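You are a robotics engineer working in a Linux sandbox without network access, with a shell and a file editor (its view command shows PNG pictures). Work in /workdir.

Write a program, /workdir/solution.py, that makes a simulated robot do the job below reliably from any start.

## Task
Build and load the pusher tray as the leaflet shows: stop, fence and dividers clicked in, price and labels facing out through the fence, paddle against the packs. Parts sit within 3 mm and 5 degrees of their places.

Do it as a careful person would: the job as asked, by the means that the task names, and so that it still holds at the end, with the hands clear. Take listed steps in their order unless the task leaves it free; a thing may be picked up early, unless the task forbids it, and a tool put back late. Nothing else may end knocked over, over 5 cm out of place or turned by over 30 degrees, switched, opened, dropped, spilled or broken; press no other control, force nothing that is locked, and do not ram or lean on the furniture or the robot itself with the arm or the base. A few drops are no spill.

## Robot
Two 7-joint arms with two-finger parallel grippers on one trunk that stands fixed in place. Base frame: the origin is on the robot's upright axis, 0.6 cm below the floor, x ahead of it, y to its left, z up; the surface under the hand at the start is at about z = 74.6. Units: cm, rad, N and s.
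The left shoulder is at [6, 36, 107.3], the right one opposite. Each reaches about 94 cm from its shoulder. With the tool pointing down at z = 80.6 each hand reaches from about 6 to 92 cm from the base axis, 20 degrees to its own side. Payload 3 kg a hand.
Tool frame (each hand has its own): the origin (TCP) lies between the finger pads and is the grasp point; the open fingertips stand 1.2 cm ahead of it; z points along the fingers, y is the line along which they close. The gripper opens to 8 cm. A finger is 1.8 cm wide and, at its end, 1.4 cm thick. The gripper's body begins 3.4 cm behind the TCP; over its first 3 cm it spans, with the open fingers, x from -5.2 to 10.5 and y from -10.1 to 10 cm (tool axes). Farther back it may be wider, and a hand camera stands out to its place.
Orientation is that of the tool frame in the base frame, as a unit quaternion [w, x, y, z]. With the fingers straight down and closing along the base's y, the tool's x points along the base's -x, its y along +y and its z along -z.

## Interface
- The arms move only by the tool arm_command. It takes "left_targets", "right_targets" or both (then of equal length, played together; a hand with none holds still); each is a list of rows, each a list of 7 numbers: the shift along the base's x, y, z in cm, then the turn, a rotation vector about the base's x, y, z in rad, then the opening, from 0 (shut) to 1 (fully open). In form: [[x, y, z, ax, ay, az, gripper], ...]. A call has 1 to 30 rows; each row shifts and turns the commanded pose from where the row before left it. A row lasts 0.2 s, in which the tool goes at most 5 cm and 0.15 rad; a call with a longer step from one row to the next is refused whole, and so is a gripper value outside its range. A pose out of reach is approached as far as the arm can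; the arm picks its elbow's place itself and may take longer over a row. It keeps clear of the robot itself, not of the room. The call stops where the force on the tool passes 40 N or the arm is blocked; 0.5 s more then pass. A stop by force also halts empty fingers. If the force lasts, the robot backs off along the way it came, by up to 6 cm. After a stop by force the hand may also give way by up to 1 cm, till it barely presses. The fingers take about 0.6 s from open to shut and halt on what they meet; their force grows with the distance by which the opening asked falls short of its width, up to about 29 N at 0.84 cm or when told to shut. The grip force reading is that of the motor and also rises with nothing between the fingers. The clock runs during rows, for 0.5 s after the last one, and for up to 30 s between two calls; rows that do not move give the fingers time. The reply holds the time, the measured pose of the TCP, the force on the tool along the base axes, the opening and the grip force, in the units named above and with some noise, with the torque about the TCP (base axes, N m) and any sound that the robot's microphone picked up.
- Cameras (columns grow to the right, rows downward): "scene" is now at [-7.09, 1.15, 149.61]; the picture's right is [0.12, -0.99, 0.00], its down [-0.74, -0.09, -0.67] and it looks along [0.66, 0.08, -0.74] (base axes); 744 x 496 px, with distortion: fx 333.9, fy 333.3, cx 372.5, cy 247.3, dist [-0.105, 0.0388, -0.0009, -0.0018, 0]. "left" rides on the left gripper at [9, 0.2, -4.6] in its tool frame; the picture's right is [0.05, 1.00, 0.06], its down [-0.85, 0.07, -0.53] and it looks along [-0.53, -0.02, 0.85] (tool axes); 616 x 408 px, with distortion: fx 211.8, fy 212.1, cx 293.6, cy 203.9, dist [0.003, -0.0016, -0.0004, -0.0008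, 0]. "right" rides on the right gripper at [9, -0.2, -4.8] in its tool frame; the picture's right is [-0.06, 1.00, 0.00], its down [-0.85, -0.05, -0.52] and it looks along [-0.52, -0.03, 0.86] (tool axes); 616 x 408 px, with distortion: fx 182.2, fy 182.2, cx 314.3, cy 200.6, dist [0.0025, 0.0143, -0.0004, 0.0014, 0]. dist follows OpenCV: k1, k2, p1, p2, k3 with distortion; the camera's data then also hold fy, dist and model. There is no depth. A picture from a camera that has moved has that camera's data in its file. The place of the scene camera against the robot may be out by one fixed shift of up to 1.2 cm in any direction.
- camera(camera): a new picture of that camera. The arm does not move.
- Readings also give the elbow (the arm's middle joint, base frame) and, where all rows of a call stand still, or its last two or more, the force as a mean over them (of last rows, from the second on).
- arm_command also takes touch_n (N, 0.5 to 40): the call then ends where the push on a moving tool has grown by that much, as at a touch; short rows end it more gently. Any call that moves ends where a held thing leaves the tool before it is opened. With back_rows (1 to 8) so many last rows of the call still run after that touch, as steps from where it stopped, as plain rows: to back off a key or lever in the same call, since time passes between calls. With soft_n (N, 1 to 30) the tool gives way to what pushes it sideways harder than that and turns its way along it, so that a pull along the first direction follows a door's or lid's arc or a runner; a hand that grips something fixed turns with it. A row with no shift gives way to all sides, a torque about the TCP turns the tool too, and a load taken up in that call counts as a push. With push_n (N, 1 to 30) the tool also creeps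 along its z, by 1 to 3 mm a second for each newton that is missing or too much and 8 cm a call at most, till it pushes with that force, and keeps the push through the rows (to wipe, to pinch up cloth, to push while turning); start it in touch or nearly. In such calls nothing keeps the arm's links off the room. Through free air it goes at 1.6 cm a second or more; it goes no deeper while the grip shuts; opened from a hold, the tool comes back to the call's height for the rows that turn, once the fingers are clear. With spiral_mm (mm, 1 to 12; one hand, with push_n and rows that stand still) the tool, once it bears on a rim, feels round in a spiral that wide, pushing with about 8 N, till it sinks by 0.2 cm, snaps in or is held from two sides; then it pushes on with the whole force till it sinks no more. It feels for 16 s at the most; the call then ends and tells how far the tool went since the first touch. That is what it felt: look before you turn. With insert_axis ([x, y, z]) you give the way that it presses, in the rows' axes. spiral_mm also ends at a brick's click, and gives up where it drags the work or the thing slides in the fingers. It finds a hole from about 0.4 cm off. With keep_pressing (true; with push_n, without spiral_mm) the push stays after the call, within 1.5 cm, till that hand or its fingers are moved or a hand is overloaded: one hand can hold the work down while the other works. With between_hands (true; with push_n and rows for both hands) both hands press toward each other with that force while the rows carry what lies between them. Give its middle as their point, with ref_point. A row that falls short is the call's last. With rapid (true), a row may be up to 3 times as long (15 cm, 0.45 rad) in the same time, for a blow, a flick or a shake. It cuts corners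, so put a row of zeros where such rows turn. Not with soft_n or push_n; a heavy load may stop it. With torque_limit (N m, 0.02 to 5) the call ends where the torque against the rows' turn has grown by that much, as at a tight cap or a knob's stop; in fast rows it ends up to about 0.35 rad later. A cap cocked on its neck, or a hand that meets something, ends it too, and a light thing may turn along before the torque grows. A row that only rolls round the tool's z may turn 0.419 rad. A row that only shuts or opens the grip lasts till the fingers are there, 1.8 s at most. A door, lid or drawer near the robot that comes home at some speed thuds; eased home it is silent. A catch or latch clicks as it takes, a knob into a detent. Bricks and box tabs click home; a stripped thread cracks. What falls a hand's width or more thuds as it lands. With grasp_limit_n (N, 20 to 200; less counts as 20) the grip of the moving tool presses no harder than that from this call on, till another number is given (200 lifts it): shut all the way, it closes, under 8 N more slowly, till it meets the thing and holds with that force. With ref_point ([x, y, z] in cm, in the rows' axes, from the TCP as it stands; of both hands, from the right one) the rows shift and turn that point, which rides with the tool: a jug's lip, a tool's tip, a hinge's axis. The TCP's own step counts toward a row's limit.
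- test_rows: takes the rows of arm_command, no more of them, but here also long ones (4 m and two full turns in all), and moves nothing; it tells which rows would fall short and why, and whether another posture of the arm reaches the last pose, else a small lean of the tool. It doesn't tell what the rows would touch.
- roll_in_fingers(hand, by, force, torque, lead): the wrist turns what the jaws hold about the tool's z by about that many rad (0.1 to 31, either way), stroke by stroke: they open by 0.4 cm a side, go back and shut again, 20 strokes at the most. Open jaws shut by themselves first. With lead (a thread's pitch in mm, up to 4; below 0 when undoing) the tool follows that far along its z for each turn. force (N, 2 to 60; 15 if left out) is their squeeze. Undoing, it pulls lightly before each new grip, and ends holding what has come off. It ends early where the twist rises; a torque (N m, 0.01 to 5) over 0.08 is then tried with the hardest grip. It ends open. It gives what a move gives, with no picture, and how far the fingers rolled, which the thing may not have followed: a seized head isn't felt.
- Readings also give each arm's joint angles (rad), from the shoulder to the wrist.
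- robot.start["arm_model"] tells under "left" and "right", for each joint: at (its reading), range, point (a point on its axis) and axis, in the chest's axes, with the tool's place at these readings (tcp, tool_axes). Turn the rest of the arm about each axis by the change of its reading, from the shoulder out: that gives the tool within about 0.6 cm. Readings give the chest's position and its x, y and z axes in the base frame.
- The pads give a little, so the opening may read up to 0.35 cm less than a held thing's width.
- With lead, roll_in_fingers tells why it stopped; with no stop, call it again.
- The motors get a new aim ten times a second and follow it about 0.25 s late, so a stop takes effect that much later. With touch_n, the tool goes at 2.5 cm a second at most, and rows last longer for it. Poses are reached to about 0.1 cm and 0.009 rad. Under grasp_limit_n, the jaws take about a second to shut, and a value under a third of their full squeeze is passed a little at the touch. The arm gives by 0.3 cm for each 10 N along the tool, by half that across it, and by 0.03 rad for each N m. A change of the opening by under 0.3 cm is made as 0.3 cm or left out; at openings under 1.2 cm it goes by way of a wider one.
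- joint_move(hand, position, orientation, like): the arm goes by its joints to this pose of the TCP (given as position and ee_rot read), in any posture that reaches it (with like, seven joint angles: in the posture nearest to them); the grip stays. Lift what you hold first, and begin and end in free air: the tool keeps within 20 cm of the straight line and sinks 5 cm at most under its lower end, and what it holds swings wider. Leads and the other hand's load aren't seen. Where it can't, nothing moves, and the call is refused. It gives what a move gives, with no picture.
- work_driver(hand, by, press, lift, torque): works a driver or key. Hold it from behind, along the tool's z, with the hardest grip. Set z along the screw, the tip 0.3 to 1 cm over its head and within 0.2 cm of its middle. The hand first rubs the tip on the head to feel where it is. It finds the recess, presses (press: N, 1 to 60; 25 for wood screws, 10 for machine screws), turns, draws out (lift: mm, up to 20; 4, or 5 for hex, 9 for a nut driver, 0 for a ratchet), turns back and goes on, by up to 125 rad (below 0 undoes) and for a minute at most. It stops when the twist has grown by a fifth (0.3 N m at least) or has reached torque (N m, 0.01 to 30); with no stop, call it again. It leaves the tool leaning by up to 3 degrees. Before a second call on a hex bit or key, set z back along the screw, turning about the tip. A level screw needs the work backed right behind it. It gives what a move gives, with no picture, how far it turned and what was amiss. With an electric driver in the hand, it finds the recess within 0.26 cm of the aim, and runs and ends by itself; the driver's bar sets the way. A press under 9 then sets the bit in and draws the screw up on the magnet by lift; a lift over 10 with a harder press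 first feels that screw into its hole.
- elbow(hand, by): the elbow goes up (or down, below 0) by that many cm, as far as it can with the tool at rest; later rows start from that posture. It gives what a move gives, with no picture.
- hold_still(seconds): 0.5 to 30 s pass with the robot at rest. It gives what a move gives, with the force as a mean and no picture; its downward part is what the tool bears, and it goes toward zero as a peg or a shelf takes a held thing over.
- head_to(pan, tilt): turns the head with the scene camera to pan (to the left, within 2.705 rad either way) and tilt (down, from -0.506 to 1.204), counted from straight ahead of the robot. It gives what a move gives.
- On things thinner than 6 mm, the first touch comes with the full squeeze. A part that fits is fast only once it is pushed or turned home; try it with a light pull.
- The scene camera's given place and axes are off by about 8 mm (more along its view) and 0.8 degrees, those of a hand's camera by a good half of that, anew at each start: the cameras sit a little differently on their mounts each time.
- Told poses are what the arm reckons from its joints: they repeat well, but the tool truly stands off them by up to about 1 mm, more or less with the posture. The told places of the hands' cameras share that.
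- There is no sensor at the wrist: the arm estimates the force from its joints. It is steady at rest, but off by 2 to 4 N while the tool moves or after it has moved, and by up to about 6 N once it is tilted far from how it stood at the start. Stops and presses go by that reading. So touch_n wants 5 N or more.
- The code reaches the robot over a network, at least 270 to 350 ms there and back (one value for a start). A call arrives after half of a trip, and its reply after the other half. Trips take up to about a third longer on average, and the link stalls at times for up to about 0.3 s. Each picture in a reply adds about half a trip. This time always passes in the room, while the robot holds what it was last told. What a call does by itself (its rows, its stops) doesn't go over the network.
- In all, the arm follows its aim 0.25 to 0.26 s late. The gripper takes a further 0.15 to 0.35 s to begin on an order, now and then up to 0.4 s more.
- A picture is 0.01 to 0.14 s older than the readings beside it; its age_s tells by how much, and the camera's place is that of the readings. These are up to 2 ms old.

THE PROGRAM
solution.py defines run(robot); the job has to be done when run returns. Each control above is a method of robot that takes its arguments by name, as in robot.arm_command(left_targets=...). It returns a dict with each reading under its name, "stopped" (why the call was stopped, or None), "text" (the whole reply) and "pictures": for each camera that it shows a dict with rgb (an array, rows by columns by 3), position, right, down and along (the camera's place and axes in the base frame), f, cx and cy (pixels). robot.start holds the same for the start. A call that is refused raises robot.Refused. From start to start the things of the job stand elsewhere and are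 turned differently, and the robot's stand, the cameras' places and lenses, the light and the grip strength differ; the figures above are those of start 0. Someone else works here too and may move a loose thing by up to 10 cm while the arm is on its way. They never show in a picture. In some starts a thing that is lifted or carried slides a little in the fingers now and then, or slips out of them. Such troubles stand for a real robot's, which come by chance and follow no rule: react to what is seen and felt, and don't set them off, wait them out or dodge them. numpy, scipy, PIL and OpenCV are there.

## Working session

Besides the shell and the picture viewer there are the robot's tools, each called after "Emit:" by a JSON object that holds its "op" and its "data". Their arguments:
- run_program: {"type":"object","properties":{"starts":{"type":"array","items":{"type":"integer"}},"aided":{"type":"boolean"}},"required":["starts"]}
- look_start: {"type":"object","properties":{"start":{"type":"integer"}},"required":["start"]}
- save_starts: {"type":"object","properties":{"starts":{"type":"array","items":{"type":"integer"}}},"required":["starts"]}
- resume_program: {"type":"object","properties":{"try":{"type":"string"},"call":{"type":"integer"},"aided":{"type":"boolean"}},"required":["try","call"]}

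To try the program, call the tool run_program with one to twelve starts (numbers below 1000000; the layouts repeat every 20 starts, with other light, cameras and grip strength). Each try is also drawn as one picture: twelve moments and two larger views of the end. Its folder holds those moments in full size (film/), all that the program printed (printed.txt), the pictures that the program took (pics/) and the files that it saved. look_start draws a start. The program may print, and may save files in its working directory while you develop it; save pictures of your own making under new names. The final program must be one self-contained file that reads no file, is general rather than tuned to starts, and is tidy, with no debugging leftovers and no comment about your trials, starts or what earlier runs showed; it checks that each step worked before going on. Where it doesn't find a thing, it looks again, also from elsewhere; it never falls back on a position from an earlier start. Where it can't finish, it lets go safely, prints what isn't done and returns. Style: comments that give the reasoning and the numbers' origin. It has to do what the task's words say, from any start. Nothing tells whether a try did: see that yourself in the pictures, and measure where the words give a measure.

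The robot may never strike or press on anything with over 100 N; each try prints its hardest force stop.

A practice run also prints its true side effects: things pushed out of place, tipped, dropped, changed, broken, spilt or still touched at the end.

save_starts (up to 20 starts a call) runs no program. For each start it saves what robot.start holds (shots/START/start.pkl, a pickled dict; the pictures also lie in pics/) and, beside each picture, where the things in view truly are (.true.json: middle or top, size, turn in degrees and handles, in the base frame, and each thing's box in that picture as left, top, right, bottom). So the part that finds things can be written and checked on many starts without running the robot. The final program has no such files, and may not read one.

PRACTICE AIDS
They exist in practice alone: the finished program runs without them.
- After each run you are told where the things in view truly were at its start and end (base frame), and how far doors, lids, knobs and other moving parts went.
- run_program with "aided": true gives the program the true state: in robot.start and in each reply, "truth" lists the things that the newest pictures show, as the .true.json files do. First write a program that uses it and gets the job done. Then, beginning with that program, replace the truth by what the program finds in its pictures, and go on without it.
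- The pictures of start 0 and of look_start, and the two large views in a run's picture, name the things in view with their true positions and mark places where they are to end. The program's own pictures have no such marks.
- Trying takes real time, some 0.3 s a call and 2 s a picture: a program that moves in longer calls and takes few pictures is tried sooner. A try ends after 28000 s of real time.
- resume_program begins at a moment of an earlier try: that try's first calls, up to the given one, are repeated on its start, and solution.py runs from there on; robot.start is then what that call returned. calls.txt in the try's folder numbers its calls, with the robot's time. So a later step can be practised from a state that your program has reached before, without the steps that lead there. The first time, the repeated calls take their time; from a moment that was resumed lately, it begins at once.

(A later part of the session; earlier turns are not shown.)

```bash
cd /workdir && wc -l src/*.py dev/*.py && cat src/a_geom.py src/b_parts.py
```

```text
   139 src/a_geom.py
   159 src/b_parts.py
   364 src/c_vision.py
   185 src/d_arm.py
   176 src/e_room.py
   127 src/f_plan.py
   294 src/g_eyes.py
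   209 src/h_hands.py
   226 src/i_job.py
    52 dev/base.py
    15 dev/e1.py
    53 dev/e2.py
    52 dev/e3.py
    52 dev/e4.py
    39 dev/e5.py
    83 dev/lib.py
    20 dev/m1.py
    47 dev/m2.py
    29 dev/m3.py
    22 dev/m4.py
    17 dev/mont.py
    18 dev/rec.py
    14 dev/show.py
    14 dev/truth.py
    94 dev/vis0.py
    39 dev/wrap.py
  2539 total
import collections
import copy
import itertools

import cv2
import numpy as np
from scipy.linalg import block_diag
from scipy.spatial import ConvexHull
from scipy.spatial.distance import cdist
from scipy.spatial.transform import Rotation

# ---------------------------------------------------------------------------------------------
# Geometry. Lengths are in cm, angles in rad; a pose is a 4 x 4 matrix.
# ---------------------------------------------------------------------------------------------

X, Y, Z = np.eye(3)
DEG = np.pi / 180


def unit(v):
    v = np.asarray(v, float)
    return v / np.maximum(np.linalg.norm(v, axis=-1, keepdims=True), 1e-12)


def pose(at=(0, 0, 0), axes=np.eye(3)):
    T = np.eye(4)
    T[:3, :3], T[:3, 3] = axes, at
    return T


def shift(x=0.0, y=0.0, z=0.0):
    return pose((x, y, z))


def turn(vector):
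    return pose(axes=cv2.Rodrigues(np.array(vector, float))[0])


def inverse(T):
    return pose(-T[:3, :3].T @ T[:3, 3], T[:3, :3].T)


def carry(T, points):
    return np.asarray(points, float) @ T[:3, :3].T + T[:3, 3]


def step_between(A, B):
    """Shift and rotation vector, along the base's axes, that take pose A to pose B."""
    return np.r_[B[:3, 3] - A[:3, 3], Rotation.from_matrix(B[:3, :3] @ A[:3, :3].T).as_rotvec()]


def stepped(T, step):
    return pose(T[:3, 3] + step[:3], turn(step[3:6])[:3, :3] @ T[:3, :3])


def apart(A, B):
    """Distance and angle between two poses."""
    step = step_between(A, B)
    return np.linalg.norm(step[:3]), np.linalg.norm(step[3:])


def box(x, y, z):
    """Corners of a box; each argument is a (low, high) pair or a half width."""
    return np.array(list(itertools.product(*[(-a, a) if np.isscalar(a) else a for a in (x, y, z)])), float)


class Solid:
    """The convex hull of some points."""

    def __init__(self, corners):
        self.corners = np.asarray(corners, float)
        self.low, self.high = self.corners.min(axis=0), self.corners.max(axis=0)
        hull = ConvexHull(self.corners)
        planes = np.unique(hull.equations.round(6) + 0.0, axis=0)
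        self.normals, self.offsets, self.volume = planes[:, :3], planes[:, 3], hull.volume

    def gap(self, points):
        """Distance of points from the solid, below zero inside; exact for a box, else never too long."""
        faces = (points @ self.normals.T + self.offsets).max(axis=-1)
        bounds = np.linalg.norm(points - np.clip(points, self.low, self.high), axis=-1)
        return np.where(bounds > 0, np.maximum(faces, bounds), faces)

    def edges(self):
        """Both ends of each sharp edge, and the normals of its two faces."""
        on = abs(self.corners @ self.normals.T + self.offsets) < 1e-3
        for i, j in itertools.combinations(range(len(self.normals)), 2):
            ends = self.corners[on[:, i] & on[:, j]]
            if len(ends) >= 2:
                order = np.argsort(ends @ np.cross(self.normals[i], self.normals[j]))
                yield ends[order[0]], ends[order[-1]], self.normals[i], self.normals[j]

    def hides(self, eye, points, grown):
        """Whether the line from the eye to each point passes through the solid, grown by so much."""
        a = self.normals @ eye + self.offsets - grown
        b = points @ self.normals.T + self.offsets - grown
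        cut = a / np.where(abs(a - b) < 1e-9, 1e-9, a - b)
        enter = np.where(a > 0, cut, 0).max(axis=1)
        leave = np.where(b > 0, cut, 1).min(axis=1)
        return (enter < leave) & ~((a > 0) & (b > 0)).any(axis=1)


class Shape:
    """A union of solids, with points strung along those of its edges that can show in a picture."""

    def __init__(self, hulls, spacing):
        self.set_solids(hulls)
        rows = []
        ring = (np.arange(24) + 0.37) * np.pi / 12
        for number, (a, b, n1, n2) in enumerate(e for s in self.solids for e in s.edges()):
            count = int(np.linalg.norm(b - a) / spacing)
            along = unit(b - a)
            around = 0.02 * (np.outer(np.cos(ring), n1) + np.outer(np.sin(ring), np.cross(along, n1)))
            points = a + np.outer((np.arange(count) + 0.5) / max(count, 1), b - a)
            # Where two solids meet flush, half or all of a small ring round the edge is inside
            # the union, and there is no edge to be seen.
            inside = (self.gap(points[:, None] + around) < 0).sum(axis=1)
            rows += [np.r_[p, along, n1, n2, number] for p in points[~np.isin(inside, (12, 24))]]
        rows = np.array(rows)
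        self.points, self.along = rows[:, 0:3], rows[:, 3:6]
        self.faces, self.edge = rows[:, 6:12].reshape(-1, 2, 3), rows[:, 12].astype(int)

    def set_solids(self, hulls):
        self.solids = [Solid(h) for h in hulls]
        self.corners = np.vstack([s.corners for s in self.solids])
        self.low, self.high = self.corners.min(axis=0), self.corners.max(axis=0)
        self.middle = (self.low + self.high) / 2
        self.radius = np.linalg.norm(self.corners - self.middle, axis=1).max()

    def scaled(self, scale):
        shape = copy.copy(self)
        shape.set_solids([s.corners * scale for s in self.solids])
        shape.points = self.points * scale
        return shape

    def gap(self, points):
        return np.min([s.gap(points) for s in self.solids], axis=0)

    def hides(self, eye, points, grown):
        return np.any([s.hides(eye, points, grown) for s in self.solids], axis=0)
# ---------------------------------------------------------------------------------------------
# The kit. Sizes are those of a kit whose track is 30 cm long; all of its parts grow and shrink
# together, so one scale, measured on the track, fits them to the kit on the table. Each part's
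# frame has z up as in the finished tray.
# ---------------------------------------------------------------------------------------------

ALL_ROUND = np.zeros(3)
ONE_WAY = [np.eye(4)]
TWO_WAYS = [np.eye(4), turn(np.pi * Z)]


class Kind:
    """A sort of thing.

    body: the solids that it fills. look: those whose edges show, if they differ.
    paint: how strongly it shows its colour, as (hull, shade, normal) in the order of drawing; a
    hull with a normal shows from that side only. plain: whether its whole outline is of that colour.
    blot: the radius over which its colour is averaged in a search.
    ways: the turns that leave it as good as before.
    pinches: where the fingers can take it, as (point, closing axis, width, cost).
    """

    def __init__(self, name, colour, body, look=None, paint=None, plain=True, blot=1.3, ways=ONE_WAY,
                 pinches=(), spacing=0.3):
        self.name, self.colour, self.plain, self.blot = name, colour, plain, blot
        self.ways, self.pinches = ways, pinches
        self.paint = paint or [(np.array(hull), 1.0, ALL_ROUND) for hull in look or body]
        self.body = Shape(body, spacing)
        self.look = Shape(look, spacing) if look else self.body
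        self.rests = list(self.ways_to_rest())

    def ways_to_rest(self):
        """Poses on a level top at z = 0: one for each face of the hull under the centre of mass."""
        solids = self.body.solids
        centre = np.average([s.corners.mean(axis=0) for s in solids], 0, [s.volume for s in solids])
        hull, found = Solid(self.body.corners), []
        for i in np.argsort(hull.normals[:, 2]):
            down, offset = hull.normals[i], hull.offsets[i]
            foot = centre - down * (down @ centre + offset)
            slope = np.linalg.norm(np.cross(hull.normals, down), axis=1)
            steady = (hull.normals @ foot + hull.offsets < 1e-4 - 0.15 * slope).all()
            if steady and not any(carry(way, down) @ old > 0.99 for way in self.ways for old in found):
                found.append(down)
                along = unit(np.cross(Y if abs(down[1]) < 0.7 else Z, -down))
                yield shift(z=-offset) @ pose(axes=[along, np.cross(-down, along), -down])


def rail(z):
    """The rail's head, tapered at its rear end."""
    outline = [(-12.9, 1.1), (7.5, 1.1), (8.5, 0.7)]
    return np.array([(x, side * y, height) for x, y in outline for side in (-1, 1) for height in z])


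def rounded(x, y, cut, z):
    """A box with its upright edges cut off."""
    return np.vstack([box(x, y - cut, z), box(x - cut, y, z)])


SLAB = box(14.98, 6.58, (0.2, 1.2))
TRACK = Kind("track", "dark",
             [box(15, 6.6, (0, 1.2)), box((-12.9, 6), 3.2, (1.2, 1.95)), rail((1.2, 1.95))],
             [SLAB, rail((1.65, 1.95))], [(SLAB, 1.0, ALL_ROUND), (rail((1.95,)), 0.1, Z)], blot=4.0)
PADDLE = Kind("paddle", "red",
              [box((-2.5, -2.1), 3.6, (1.0, 7.2)), box(2.5, 2, (0, 1.2)), box((-0.9, 2.5), 1.5, (1.2, 2.4))],
              pinches=[((-2.3, 0, 6.2), X, 0.4, 0), ((-2.3, 2.6, 5.5), X, 0.4, 1), ((-2.3, -2.6, 5.5), X, 0.4, 1),
                       ((1.5, 0, 2.75), Y, 3.0, 0.5), ((1.5, 0, 1.6), Y, 4.0, 1)])
SPRING = Kind("spring", "red", [box(1.3, 1, 1.3)],
              [[(1.3 * np.cos(a), y, 1.3 * np.sin(a)) for a in np.arange(20) * 18 * DEG for y in (-1, 1)]],
              paint=[(box(0.6, (y, y), 0.6), 0.6, y * Y) for y in (-1, 1)], plain=False,
              ways=[way @ turn(k * 90 * DEG * Y) for way in TWO_WAYS for k in range(4)],
              pinches=[((0, 0, 1.35), Y, 2.0, 0), ((0, 0.7, 0), X, 2.6, 1), ((0, -0.7, 0), X, 2.6, 1)])
# Round the card's slot the fence has two walls, and looks twice as blue.
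FENCE = Kind("fence", "clear", [box(0.6, 4, (0, 4.4))], ways=TWO_WAYS,
             paint=[(box(0.6, 4, (0, 4.4)), 0.4, ALL_ROUND), (box(0.15, 3.1, (1.4, 4.4)), 0.8, ALL_ROUND)],
             pinches=[((0, y, 3.2), X, 1.2, 0.1 * abs(y)) for y in (-1.5, 0, 1.5)]
             + [((x, y, 2.2), Z, 4.4, 0.02 * abs(y)) for x in (-1.1, 1.1) for y in (-3, -1.5, 0, 1.5, 3)])
STOP = Kind("stop", "yellow", [box(0.8, 4, (0, 1.4)), box(0.8, 1.6, (1.4, 3.4))], ways=TWO_WAYS,
            pinches=[((x, 0, 3.1), Y, 3.2, 0) for x in (-0.9, 0, 0.9)] + [((0, 0, 2.8), X, 1.6, 0)])
# The side with the price has a green band along its top; the back is blank.
CARD = Kind("price card", "green", [box(3, 0.1, (0, 5.4))], plain=False,
            paint=[(box(2.9, (-0.1, -0.1), (3.9, 5.3)), 0.6, -Y)], pinches=[((0, 0, 4.7), Y, 0.2, 0)])
DIVIDER = Kind("divider", "green",
               [box(11.5, 0.6, (0, 0.8)), box(8.6, 0.3, (4.5, 5.4)),
                np.vstack([box(11, 0.2, (0.8, 1)), box(10, 0.2, (1, 4.6)), box(9.2, 0.2, (1, 5.3))])],
               ways=TWO_WAYS, pinches=[((x, 0, 5.1), Y, 0.6, 0.2 * abs(x)) for x in (0, -3, 3)], spacing=0.4)
# A pack is a tub of leaves with a flange. Its label hangs from a white flap on the lid.
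TUB = rounded(3.5, 1.65, 0.5, (0, 9.4))
FLAP, LABEL = box((-3.65, 2.9), (-2.4, 0.15), (9.45, 9.5)), box((-3.65, 2.9), (-2.35, -2.3), (1.4, 9.45))
PACK = Kind("pack", "leaves", [box(4.25, 2.3, (0, 9.5))], [TUB, FLAP, LABEL], plain=False,
            paint=[(TUB, 0.7, ALL_ROUND), (TUB[TUB[:, 2] > 0], 0.6, Z), (LABEL, 0.15, -Y),
                   (box((-2.8, 2.1), (-2.35, -2.35), (5.6, 7.7)), 0.8, -Y), (FLAP, 0.0, Z)],
            pinches=[((0, 0, 9.2), Y, 4.6, 0)])
SPRING_HOLDER = Kind("spring holder", "blue", [box(6, 2.2, (0, 1.6))], ways=TWO_WAYS)
CARD_HOLDER = Kind("card holder", "blue", [box(4.5, 2, (0, 1.6))], ways=TWO_WAYS,
                   pinches=[((x, 0, 1.7), Y, 4.0, 0) for x in (-4, -3, 3, 4)])
# The leaflet leans back by 30 degrees from the middle of its lower edge. Its nine drawings are
# given as (y, z, half width, half height, darkness).
LEANING = turn(30 * DEG * Y)
PAGE = carry(LEANING, box((0, 0.2), 20.6, (0.1, 31.2)))
DRAWINGS = [(12.7, 22.7, 4.5, 1.7, 1.0), (0.5, 22.7, 3.9, 1.6, 0.5), (-13.5, 21, 4.9, 1.6, 0.45),
            (13, 13, 3.9, 1.6, 0.45), (-1.9, 12.7, 3.5, 1.6, 0.45), (-12.7, 13.8, 3.2, 2.4, 0.7),
            (13.8, 4.8, 2.5, 1.9, 0.8), (-0.3, 5.1, 4.9, 2.5, 1.0), (-14, 4.9, 6.1, 2.5, 0.9)]
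LEAFLET = Kind("leaflet", "print", [np.vstack([PAGE * 1.03 - 0.5 * X, box((0, 19.5), 21.4, (0, 0.3))])], [PAGE],
               [(PAGE, 0.0, -X)] + [(carry(LEANING, box(0, width, height) + (0, y, z)), shade, -X)
                                    for y, z, width, height, shade in DRAWINGS],
               plain=False, blot=7.0, spacing=1.0)


HELD_IN = [(SPRING, SPRING_HOLDER, shift(z=2.0)), (CARD, CARD_HOLDER, shift(z=0.4))]

# Where the leaflet puts each part, in the track's frame: x runs from the fence to the rear.
FACING_OUT = turn(-90 * DEG * Z)
SLAB_TOP, SOCKET_FLOOR, LANE_FLOOR = 1.2, 0.6, 1.95
PADDLE_ENTRY = shift(11.7, 0, SLAB_TOP)     # 0.7 behind the rail's end
PADDLE_SEAT = shift(3.47, 0, SLAB_TOP)
SPRING_IN_PADDLE = shift(0.85, 0, 2.5)
FENCE_SEAT, STOP_SEAT = shift(-13.8, 0, SOCKET_FLOOR), shift(11.8, 0, SOCKET_FLOOR)
CARD_SEAT = FENCE_SEAT @ shift(z=1.4) @ FACING_OUT
DIVIDER_SEATS = [shift(-1.2, y, SOCKET_FLOOR) for y in (5.4, -5.4)]
PACK_SEATS = [shift(x, 0, LANE_FLOOR) @ FACING_OUT for x in (-10.85, -6.08, -1.3)]


class Thing:
    """One thing on the table, in a hand or in the tray."""

    def __init__(self, kind, scale, at):
        self.kind, self.pose = kind, at
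        self.base = None        # the thing that it sits in, if it is not on the bare table
        self.resize(scale)

    def resize(self, scale):
        self.scale = scale
        self.body, self.look = self.kind.body.scaled(scale), self.kind.look.scaled(scale)

    def moved(self, at):
        other = copy.copy(self)
        other.pose = at
        return other

    def sized(self, T):
        """A pose given for the nominal kit, for this kit."""
        return pose(T[:3, 3] * self.scale, T[:3, :3])

    def resting(self, rest, spot, angle):
        """Its pose in one of its ways to rest, turned by that angle, with its middle over the spot."""
        rest = self.sized(rest)
        return pose(spot) @ turn(angle * Z) @ pose(carry(rest, self.body.middle) * [-1, -1, 0]) @ rest

    @property
    def middle(self):
        return carry(self.pose, self.body.middle)

    def gap(self, points):
        return self.body.gap(carry(inverse(self.pose), points))

    def off(self, place):
        """How far the thing's middle is from where it would be at that place, and by what angle."""
        angle = min(apart(self.pose, place @ way)[1] for way in self.kind.ways)
        return np.linalg.norm(self.middle - carry(place, self.body.middle)), angle
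```

```bash
cd /workdir && cat src/c_vision.py
```

```text
# ---------------------------------------------------------------------------------------------
# Seeing. A thing is first found by its colour and outline, then measured by its edges.
# ---------------------------------------------------------------------------------------------


def ramp(value, none, full):
    return np.clip((value - none) / (full - none), 0, 1)


# A colour is a list of tests on the logarithms of red, green and blue, the table's grey being
# zero: (weights, the value that fails, the value that passes). The first test also tells the
# inside of an outline from the outside.
COLOURS = {
    "red": [((1, -1, 0), 0.3, 0.6), ((1, -1.5, 0.5), 0.15, 0.35)],
    "yellow": [((0, 1, -1), 0.35, 0.65), ((1, -1, 0), 0, 0.1), ((1, -1.5, 0.5), 0.35, 0.15)],
    "green": [((-1, 1, 0), 0.12, 0.32), ((0, 1, -1), -0.05, 0.1)],
    "blue": [((-1, 0, 1), 0.2, 0.45), ((0, -1, 1), 0.05, 0.2)],
    "dark": [((0, -1, 0), 0.2, 0.5), ((-1, 0, 0), 0.2, 0.5), ((-1, 1, 0), 0.4, 0.2)],
    "clear": [((-1, 0, 1), 0, 0.1), ((-1, 0, 1), 0.35, 0.2), ((0, 1, -1), 0.08, 0.02)],
    "leaves": [((-1, 2, -1), 0.03, 0.17), ((1, -1, 0), 0.08, 0.03), ((1, -0.2, -0.8), -0.03, 0.03)],
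    "print": [((-1, 0, 0), 0.1, 0.7)],
}


def tint(weights, rgb):
    return np.log(np.maximum(rgb, 0) + 0.04) @ np.float32(weights)


def sample(image, pixels, how=cv2.INTER_LINEAR):
    """Values of an image at pixels given in an array of any shape; zero outside the image."""
    pixels = np.asarray(pixels, np.float32)
    values = cv2.remap(image, pixels.reshape(len(pixels), -1, 2), None, how)
    return values.reshape(pixels.shape[:-1] + image.shape[2:])


class Camera:
    """A lens, and how its true pose differs from the told one."""

    def __init__(self, name, picture):
        self.name, self.error = name, np.eye(4)
        self.size = np.array(picture["rgb"].shape[1::-1])
        self.focal = np.array([picture["f"], picture.get("fy", picture["f"])])
        self.centre = np.array([picture["cx"], picture["cy"]])
        self.distortion = np.array(picture.get("dist", np.zeros(5)), float)
        # The ray through every fourth pixel.
        pixels = np.stack(np.meshgrid(*[np.arange(1.5, n, 4) for n in self.size]), axis=-1)
        flat = cv2.undistortPointsIter(((pixels - self.centre) / self.focal).reshape(-1, 1, 2), np.eye(3),
                                       self.distortion, None, None, (cv2.TERM_CRITERIA_COUNT, 30, 0))
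        self.rays = unit(np.dstack([flat.reshape(pixels.shape), np.ones(pixels.shape[:2])]))
        self.widest = (flat ** 2).sum(axis=-1).max()

    def project(self, points):
        x, y = np.moveaxis(points[..., :2] / np.maximum(points[..., 2:], 1e-2), -1, 0)
        k1, k2, p1, p2, k3 = self.distortion
        r = np.minimum(x * x + y * y, self.widest)      # beyond the corners the polynomial folds back
        gain = 1 + r * (k1 + r * (k2 + r * k3)) + 2 * np.clip(p1 * y + p2 * x, -0.1, 0.1)
        return np.stack([x * gain + p2 * r, y * gain + p1 * r], axis=-1) * self.focal + self.centre


def told_pose(picture):
    axes = np.transpose([picture["right"], picture["down"], picture["along"]])
    return pose(picture["position"], Rotation.from_matrix(axes).as_matrix())


class View:
    """A picture, balanced to the table's grey, with the robot's own parts masked."""

    def __init__(self, camera, picture, balls, table_points):
        self.camera, self.told = camera, told_pose(picture)
        self.error = np.eye(4)      # of this one picture's pose, on top of the camera's
        rays = camera.rays @ self.pose[:3, :3].T
        covered = np.zeros(rays.shape[:2], bool)
        for centres, radii in balls:
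            towards = centres - self.pose[:3, 3]
            tangent = (towards ** 2).sum(axis=1) - (radii + 0.35) ** 2
            shows = (tangent > 0) & (towards @ self.pose[:3, 2] > 2.5)
            covered |= (rays @ towards[shows].T > np.sqrt(tangent[shows])).any(axis=2)
        self.free = cv2.resize(np.float32(~covered), tuple(camera.size))
        self.free[:3] = self.free[-3:] = self.free[:, :3] = self.free[:, -3:] = 0
        rgb = cv2.GaussianBlur(np.float32(picture["rgb"]), (0, 0), 0.6)
        shown = table_points[self.sees(table_points)]
        greys = sample(rgb, self.project(shown)) if len(shown) > 50 else rgb[::8, ::8].reshape(-1, 3)
        light = greys.mean(axis=1, keepdims=True) + 1
        lit = light[:, 0] >= 0.7 * np.percentile(light, 70)
        self.rgb = rgb / (np.median(greys[lit] / light[lit], axis=0) * np.median(light[lit]))
        self.maps = {}

    @property
    def pose(self):
        return self.told @ self.camera.error @ self.error

    @property
    def eye(self):
        return self.pose[:3, 3]

    def project(self, points):
        return self.camera.project(carry(inverse(self.pose), points))

    def sees(self, points, things=()):
        """Which of the points lie in the picture, hidden neither by the robot nor by these things."""
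        seen = sample(self.free, self.project(points)) > 0.9
        for thing in things:
            towards = thing.middle - self.eye
            beside = np.linalg.norm(np.cross(unit(points - self.eye), towards), axis=-1)
            near = seen & (beside < thing.body.radius + 0.5)
            if near.any():
                back = inverse(thing.pose)
                seen[near] = ~thing.body.hides(carry(back, self.eye), carry(back, points[near]), 0.15)
        return seen

    def map_of(self, colour):
        """How much, from 0 to 1, each pixel is of that colour."""
        if colour not in self.maps:
            rgb = cv2.GaussianBlur(self.rgb, (0, 0), 0.8)
            self.maps[colour] = np.min([ramp(tint(w, rgb), none, full) for w, none, full in COLOURS[colour]], axis=0)
        return self.maps[colour]

    def uncovered(self, things):
        """Where neither the robot nor these things are; the flat track hides nothing."""
        covered = self.outline([thing for thing in things if thing.kind is not TRACK])
        return self.free * (1 - cv2.dilate(covered, np.ones((5, 5))))

    def outline(self, things):
        """1 where the things lie in the picture, else 0."""
        mask = np.zeros_like(self.free)
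        for thing in things:
            for solid in thing.look.solids:
                points = carry(inverse(self.pose) @ thing.pose, solid.corners)
                if thing.look.radius > 10:      # the lens bends long edges, and may even be beside them
                    points = np.linspace(points, points[:, None], 7).reshape(-1, 3)
                points = points[unit(points)[:, 2] > 0.2]
                if len(points):
                    fill(mask, self.camera.project(points), 1)
        return mask


def fill(image, pixels, value):
    hull = cv2.convexHull(np.int32(np.round(np.clip(pixels, -3000, 3000) * 16)))
    cv2.fillConvexPoly(image, hull, value, cv2.LINE_8, 4)


class Edges:
    """The edges of a thing that a view should show, and where it does show them."""

    def __init__(self, view, thing, others, reach):
        look, eye = thing.look, carry(inverse(thing.pose), view.eye)
        points = carry(thing.pose, look.points)
        facing = (np.einsum("nfk,nk->nf", look.faces, eye - look.points) > 0).sum(axis=1)
        shows = (facing > 0) & ~look.hides(eye, look.points, -0.01)
        shows &= view.sees(points, [t for t in others if t is not thing])
        self.points = points = points[shows]
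        self.miss = self.weight = np.zeros(0)
        if len(points) < 2:
            return
        pixels = view.project(points)
        along = unit(view.project(points + 0.01 * look.along[shows] @ thing.pose[:3, :3].T) - pixels)
        outward = view.project(points + 0.01 * look.faces[shows].sum(axis=1) @ thing.pose[:3, :3].T) - pixels
        across = along[:, ::-1] * [-1, 1]
        across *= np.where((across * outward).sum(axis=1, keepdims=True) < 0, -1, 1)
        contour = facing[shows] == 1
        outer = contour & (sample(view.outline([thing]), pixels + 3 * across) < 0.5)
        # Inner edges are easily mistaken: take them only from close by, and not hard by another.
        number = look.edge[shows]
        crowded = ((cdist(pixels, pixels) < 3) & (number[:, None] != number)).any(axis=1)
        sharp = np.einsum("nk,nk->n", *look.faces[shows].transpose(1, 0, 2)) < 0.5
        used = outer | (reach <= 5) & (contour | sharp & ~crowded)

        steps = np.arange(-reach - 2.5, reach + 2.6, 0.5)
        strip = (pixels[:, None, None] + across[:, None, None] * steps[:, None, None]
                 + along[:, None, None] * np.arange(-3, 3.1, 1.5)[:, None])
        profile = sample(view.rgb, strip, cv2.INTER_CUBIC).mean(axis=2)
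        slope = np.linalg.norm(profile[:, 5:-3] - profile[:, 3:-5], axis=2)
        before, peak, after = slope[:, :-2], slope[:, 1:-1], slope[:, 2:]
        trust = (peak >= before) * (peak > after) * (sample(view.free, strip[:, 5:-5, 2]) > 0.9) * 1.0
        if thing.kind.plain:
            weights, _, full = COLOURS[thing.kind.colour][0]
            like = tint(weights, profile[outer]) / full
            trust[outer] *= ramp(like[:, :-10] - like[:, 10:], 0.1, 0.4)
        steps = steps[5:-5]
        best = np.arange(len(points)), (trust * np.sqrt(peak) * np.exp(-(steps / reach) ** 2)).argmax(axis=1)
        curve = np.minimum(before[best] - 2 * peak[best] + after[best], -1e-9)
        self.miss = (steps[best[1]] + 0.25 * (before[best] - after[best]) / curve)[used]
        self.weight = (trust[best] * ramp(peak[best], 0.004, 0.03))[used]
        self.points = points[used]
        # How many pixels each point moves across its edge for a shift of 1 cm along x, y and z.
        self.lever = np.transpose([((view.project(points + 0.01 * axis) - pixels) * across).sum(axis=1) * 100
                                   for axis in (X, Y, Z)])[used]

    def effect(self, pivot):
        """The same for a shift, a turn about the pivot and a growth from it."""
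        arm = self.points - pivot
        return np.c_[self.lever, np.cross(arm, self.lever), (arm * self.lever).sum(axis=1)]


def spread(shifts, turns, growth=0.0, frame=np.eye(4)):
    """How far a pose may be off: shifts along, and turns about, a frame's axes."""
    return block_diag(frame[:3, :3] * shifts, frame[:3, :3] * turns, growth)


ON_TABLE = spread((1, 1, 0.03), (0.003, 0.003, 0.3))
CAMERA_SPREAD = np.array([0.5, 0.5, 0.8, 0.01, 0.01, 0.01])     # as the robot's description gives them
VIEW_SPREAD = np.array([0.03, 0.03, 0.03, 0.001, 0.001, 0.001])


def fit(spreads, views, others=(), reaches=(7, 4, 3, 2, 2), cameras=()):
    """Move the things (the keys of spreads) till their edges lie on those in the views.

    The pose of each view may give a little, and so may the mounts of the cameras named. Each round
    seeks edges within so many pixels as reaches says. Each thing is left with its support, the
    share of its edges that were found, and its doubt, the covariance of its pose.
    """
    things = list(spreads)
    slots, size = {}, 0
    for owner in [*things, *views, *cameras]:
        slots[owner] = slice(size, size + (spreads[owner].shape[1] if owner in spreads else 6))
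        size = slots[owner].stop
    for view in views:
        view.error = np.eye(4)
    total = np.zeros(size)
    for reach in reaches:
        found = {(v, t): Edges(v, t, [*others, *things], reach) for v in views for t in things}
        rows = [np.zeros((0, size))]
        for (view, thing), edges in found.items():
            rows.append(np.zeros((len(edges.miss), size)))
            if len(edges.miss):
                rows[-1][:, slots[thing]] = edges.effect(thing.pose[:3, 3]) @ spreads[thing]
                of_eye = -edges.effect(view.eye) @ spread(1, 1, frame=view.pose)[:, :6]
                rows[-1][:, slots[view]] = of_eye * VIEW_SPREAD
                if view.camera in cameras:
                    rows[-1][:, slots[view.camera]] = of_eye * CAMERA_SPREAD
        J = np.vstack(rows)
        miss = np.concatenate([edges.miss for edges in found.values()])
        weight = np.concatenate([edges.weight for edges in found.values()]) * (2 / reach) ** 2
        step = np.zeros(size)
        for tolerance in reach * np.array([0.8, 0.6, 0.45, 0.35, 0.3, 0.3, 0.3]):
            weighted = J.T * (weight / (1 + ((miss - J @ step) / tolerance) ** 2) ** 2)
            doubt = np.linalg.inv(weighted @ J + np.eye(size))
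            step = doubt @ (weighted @ miss - total)
        total += step
        for thing in things:
            change = spreads[thing] @ step[slots[thing]]
            thing.pose = stepped(thing.pose, change)
            if change[6]:
                thing.resize(thing.scale * (1 + change[6]))
        for owner in [*views, *cameras]:
            change = step[slots[owner]] * (VIEW_SPREAD if owner in views else CAMERA_SPREAD)
            owner.error = owner.error @ stepped(np.eye(4), change)
    owners = np.repeat([things.index(t) for _, t in found], [len(edges.miss) for edges in found.values()])
    hits = weight / (2 / reach) ** 2 * np.exp(-((miss - J @ step) / 0.8) ** 2)
    for number, thing in enumerate(things):
        thing.support = hits[owners == number].sum() / ((owners == number).sum() + 10)
        thing.doubt = spreads[thing] @ doubt[slots[thing], slots[thing]] @ spreads[thing].T


def match(thing, poses, offsets, views, others):
    """How well, from 0 to 1, the thing's colour is where it should be, for each pose and offset.

    It is the overlap of the views' colour maps with drawings of the thing; colour just outside
    the drawing counts against it, and what the robot or another thing covers does not count.
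    """
    common, total = np.zeros((2, len(poses), len(offsets)))
    corners = np.vstack([carry(T, thing.body.corners) for T in poses])
    middle = corners.mean(axis=0)
    for view in views:
        pixels = view.project(corners)
        zoom = np.clip(8 * thing.body.radius, 40, 100) / np.ptp(pixels, axis=0).max()
        moves = (view.project(middle + offsets) - view.project(middle)) * zoom
        border, size = int(abs(moves).max()) + 2, np.int32(np.ptp(pixels, axis=0) * zoom) + 8
        if border > 200:
            continue
        corner = pixels.min(axis=0) - 3 / zoom
        counts = view.uncovered(others)
        counts, shown = [cv2.warpAffine(image, np.c_[zoom * np.eye(2), border - zoom * corner], size + 2 * border)
                         for image in (counts, counts * view.map_of(thing.kind.colour))]

        def overlap(image, drawing):
            return sample(cv2.matchTemplate(image, drawing, cv2.TM_CCORR), border + moves)

        for number, T in enumerate(poses):
            # Drawn three times as large, since a polygon's rim pixels all count as inside.
            drawing = np.zeros(3 * size[::-1], np.float32)
            for hull, shade, normal in thing.kind.paint:
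                points = carry(T, hull * thing.scale)
                if (view.eye - points[0]) @ T[:3, :3] @ normal >= 0:
                    fill(drawing, 3 * zoom * (view.project(points) - corner) + 1, max(shade, 0.01))
            drawing = cv2.resize(drawing, size, interpolation=cv2.INTER_AREA)
            around = cv2.dilate(np.float32(drawing > 0), np.ones((7, 7)))
            common[number] += 2 * overlap(shown, drawing)
            total[number] += overlap(counts, drawing ** 2) + overlap(shown ** 2, around)
    return common / (total + 20)


def agreement(thing, views, others):
    return match(thing, [thing.pose], np.zeros((1, 3)), views, others).item()


def grid(centre, half_x, half_y, step):
    x, y = np.meshgrid(*[np.arange(-half, half + step / 2, step) for half in (half_x, half_y)], indexing="ij")
    return np.stack([x, y, 0 * x], axis=-1) + centre


def likely_spots(thing, height, area, views, others, count=3):
    """The places in an area (a grid on the table) where the views agree on the thing's colour."""
    points = area.reshape(-1, 3) + height * Z
    colour, seen = np.zeros((2, len(points)))
    for view in views:
        pixels = view.project(points)
        counts = sample(view.uncovered(others), pixels) * unit(view.eye - points)[:, 2] ** 2
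        colour += counts * sample(view.map_of(thing.kind.colour), pixels)
        seen += counts
    step = np.linalg.norm(area[1, 0] - area[0, 0])
    heat = cv2.GaussianBlur((colour / (seen + 0.2)).reshape(area.shape[:2]), (0, 0), thing.kind.blot / step)
    # The floor and the neighbouring tables are coloured too, but run on for longer than any part.
    line = np.ones((1, int((2 * thing.body.radius + 8) / step) | 1))
    heat = np.minimum(*[cv2.morphologyEx(heat, cv2.MORPH_TOPHAT, way) for way in (line, line.T)]).ravel()
    least = 0.35 * heat.max()
    while count and heat.max() > least:
        spot = points[heat.argmax()]
        yield spot - height * Z
        heat[np.linalg.norm(points - spot, axis=1) < 4 * thing.kind.blot] = 0
        count -= 1


def best_views(point, views, count=5):
    """The views that show a point largest."""
    showing = [view for view in views if view.sees(point + box(1.5, 1.5, 0)).any()]
    return sorted(showing, key=lambda v: np.linalg.norm(v.eye - point) / v.camera.focal[0] ** 0.5)[:count]


def guesses(thing, rests, spot, views, others, count=3):
    """The likeliest poses of a thing that rests near a spot on the table."""
    turns = 4 * int(2 + 1.8 * min(thing.body.radius, 12))
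    poses = [thing.resting(rest, spot, 2 * np.pi * k / turns) for rest in rests for k in range(turns)]
    within = 1 + 0.6 * thing.body.radius
    offsets = grid(0, within, within, 0.3).reshape(-1, 3)
    scores = match(thing, poses, offsets, views, others).reshape(len(rests), turns, -1)
    found, least = [], max(0.8 * scores.max(), 0.2)
    while len(found) < count and scores.max() > least:
        rest, k, best = np.unravel_index(scores.argmax(), scores.shape)
        T = pose(offsets[best]) @ poses[rest * turns + k]
        if all(np.dot(thing.moved(T).off(old), (1, 5)) > 1 for old in found):
            found.append(T)
        alike = (k + np.arange(-(turns // 14), turns // 14 + 1)) % turns
        scores[rest][np.ix_(alike, np.linalg.norm(offsets - offsets[best], axis=1) < 0.4 * within)] = 0
    return found


def measure(thing, views, others, freedom=ON_TABLE, reaches=(8, 5, 3, 2, 2)):
    """A copy of the thing fitted to the views. Its merit is the mean of edge support and colour match."""
    thing, others = thing.moved(thing.pose), [other for other in others if other is not thing]
    fit({thing: freedom}, views, others, reaches)
    thing.merit = (thing.support + agreement(thing, views, others)) / 2
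    return thing


def find(thing, rests, area, views, others, freedom=ON_TABLE):
    """Copies of the thing at the places in the area where the views show the like of it, best first."""
    height = carry(thing.sized(rests[0]), thing.body.middle)[2]
    others = [other for other in others if other is not thing]
    candidates = []
    for spot in likely_spots(thing, height, area, views, others):
        near = best_views(spot + height * Z, views)
        candidates += [measure(thing.moved(T), near, others, freedom) for T in guesses(thing, rests, spot, near, others)]
    return sorted(candidates, key=lambda candidate: -candidate.merit)
```

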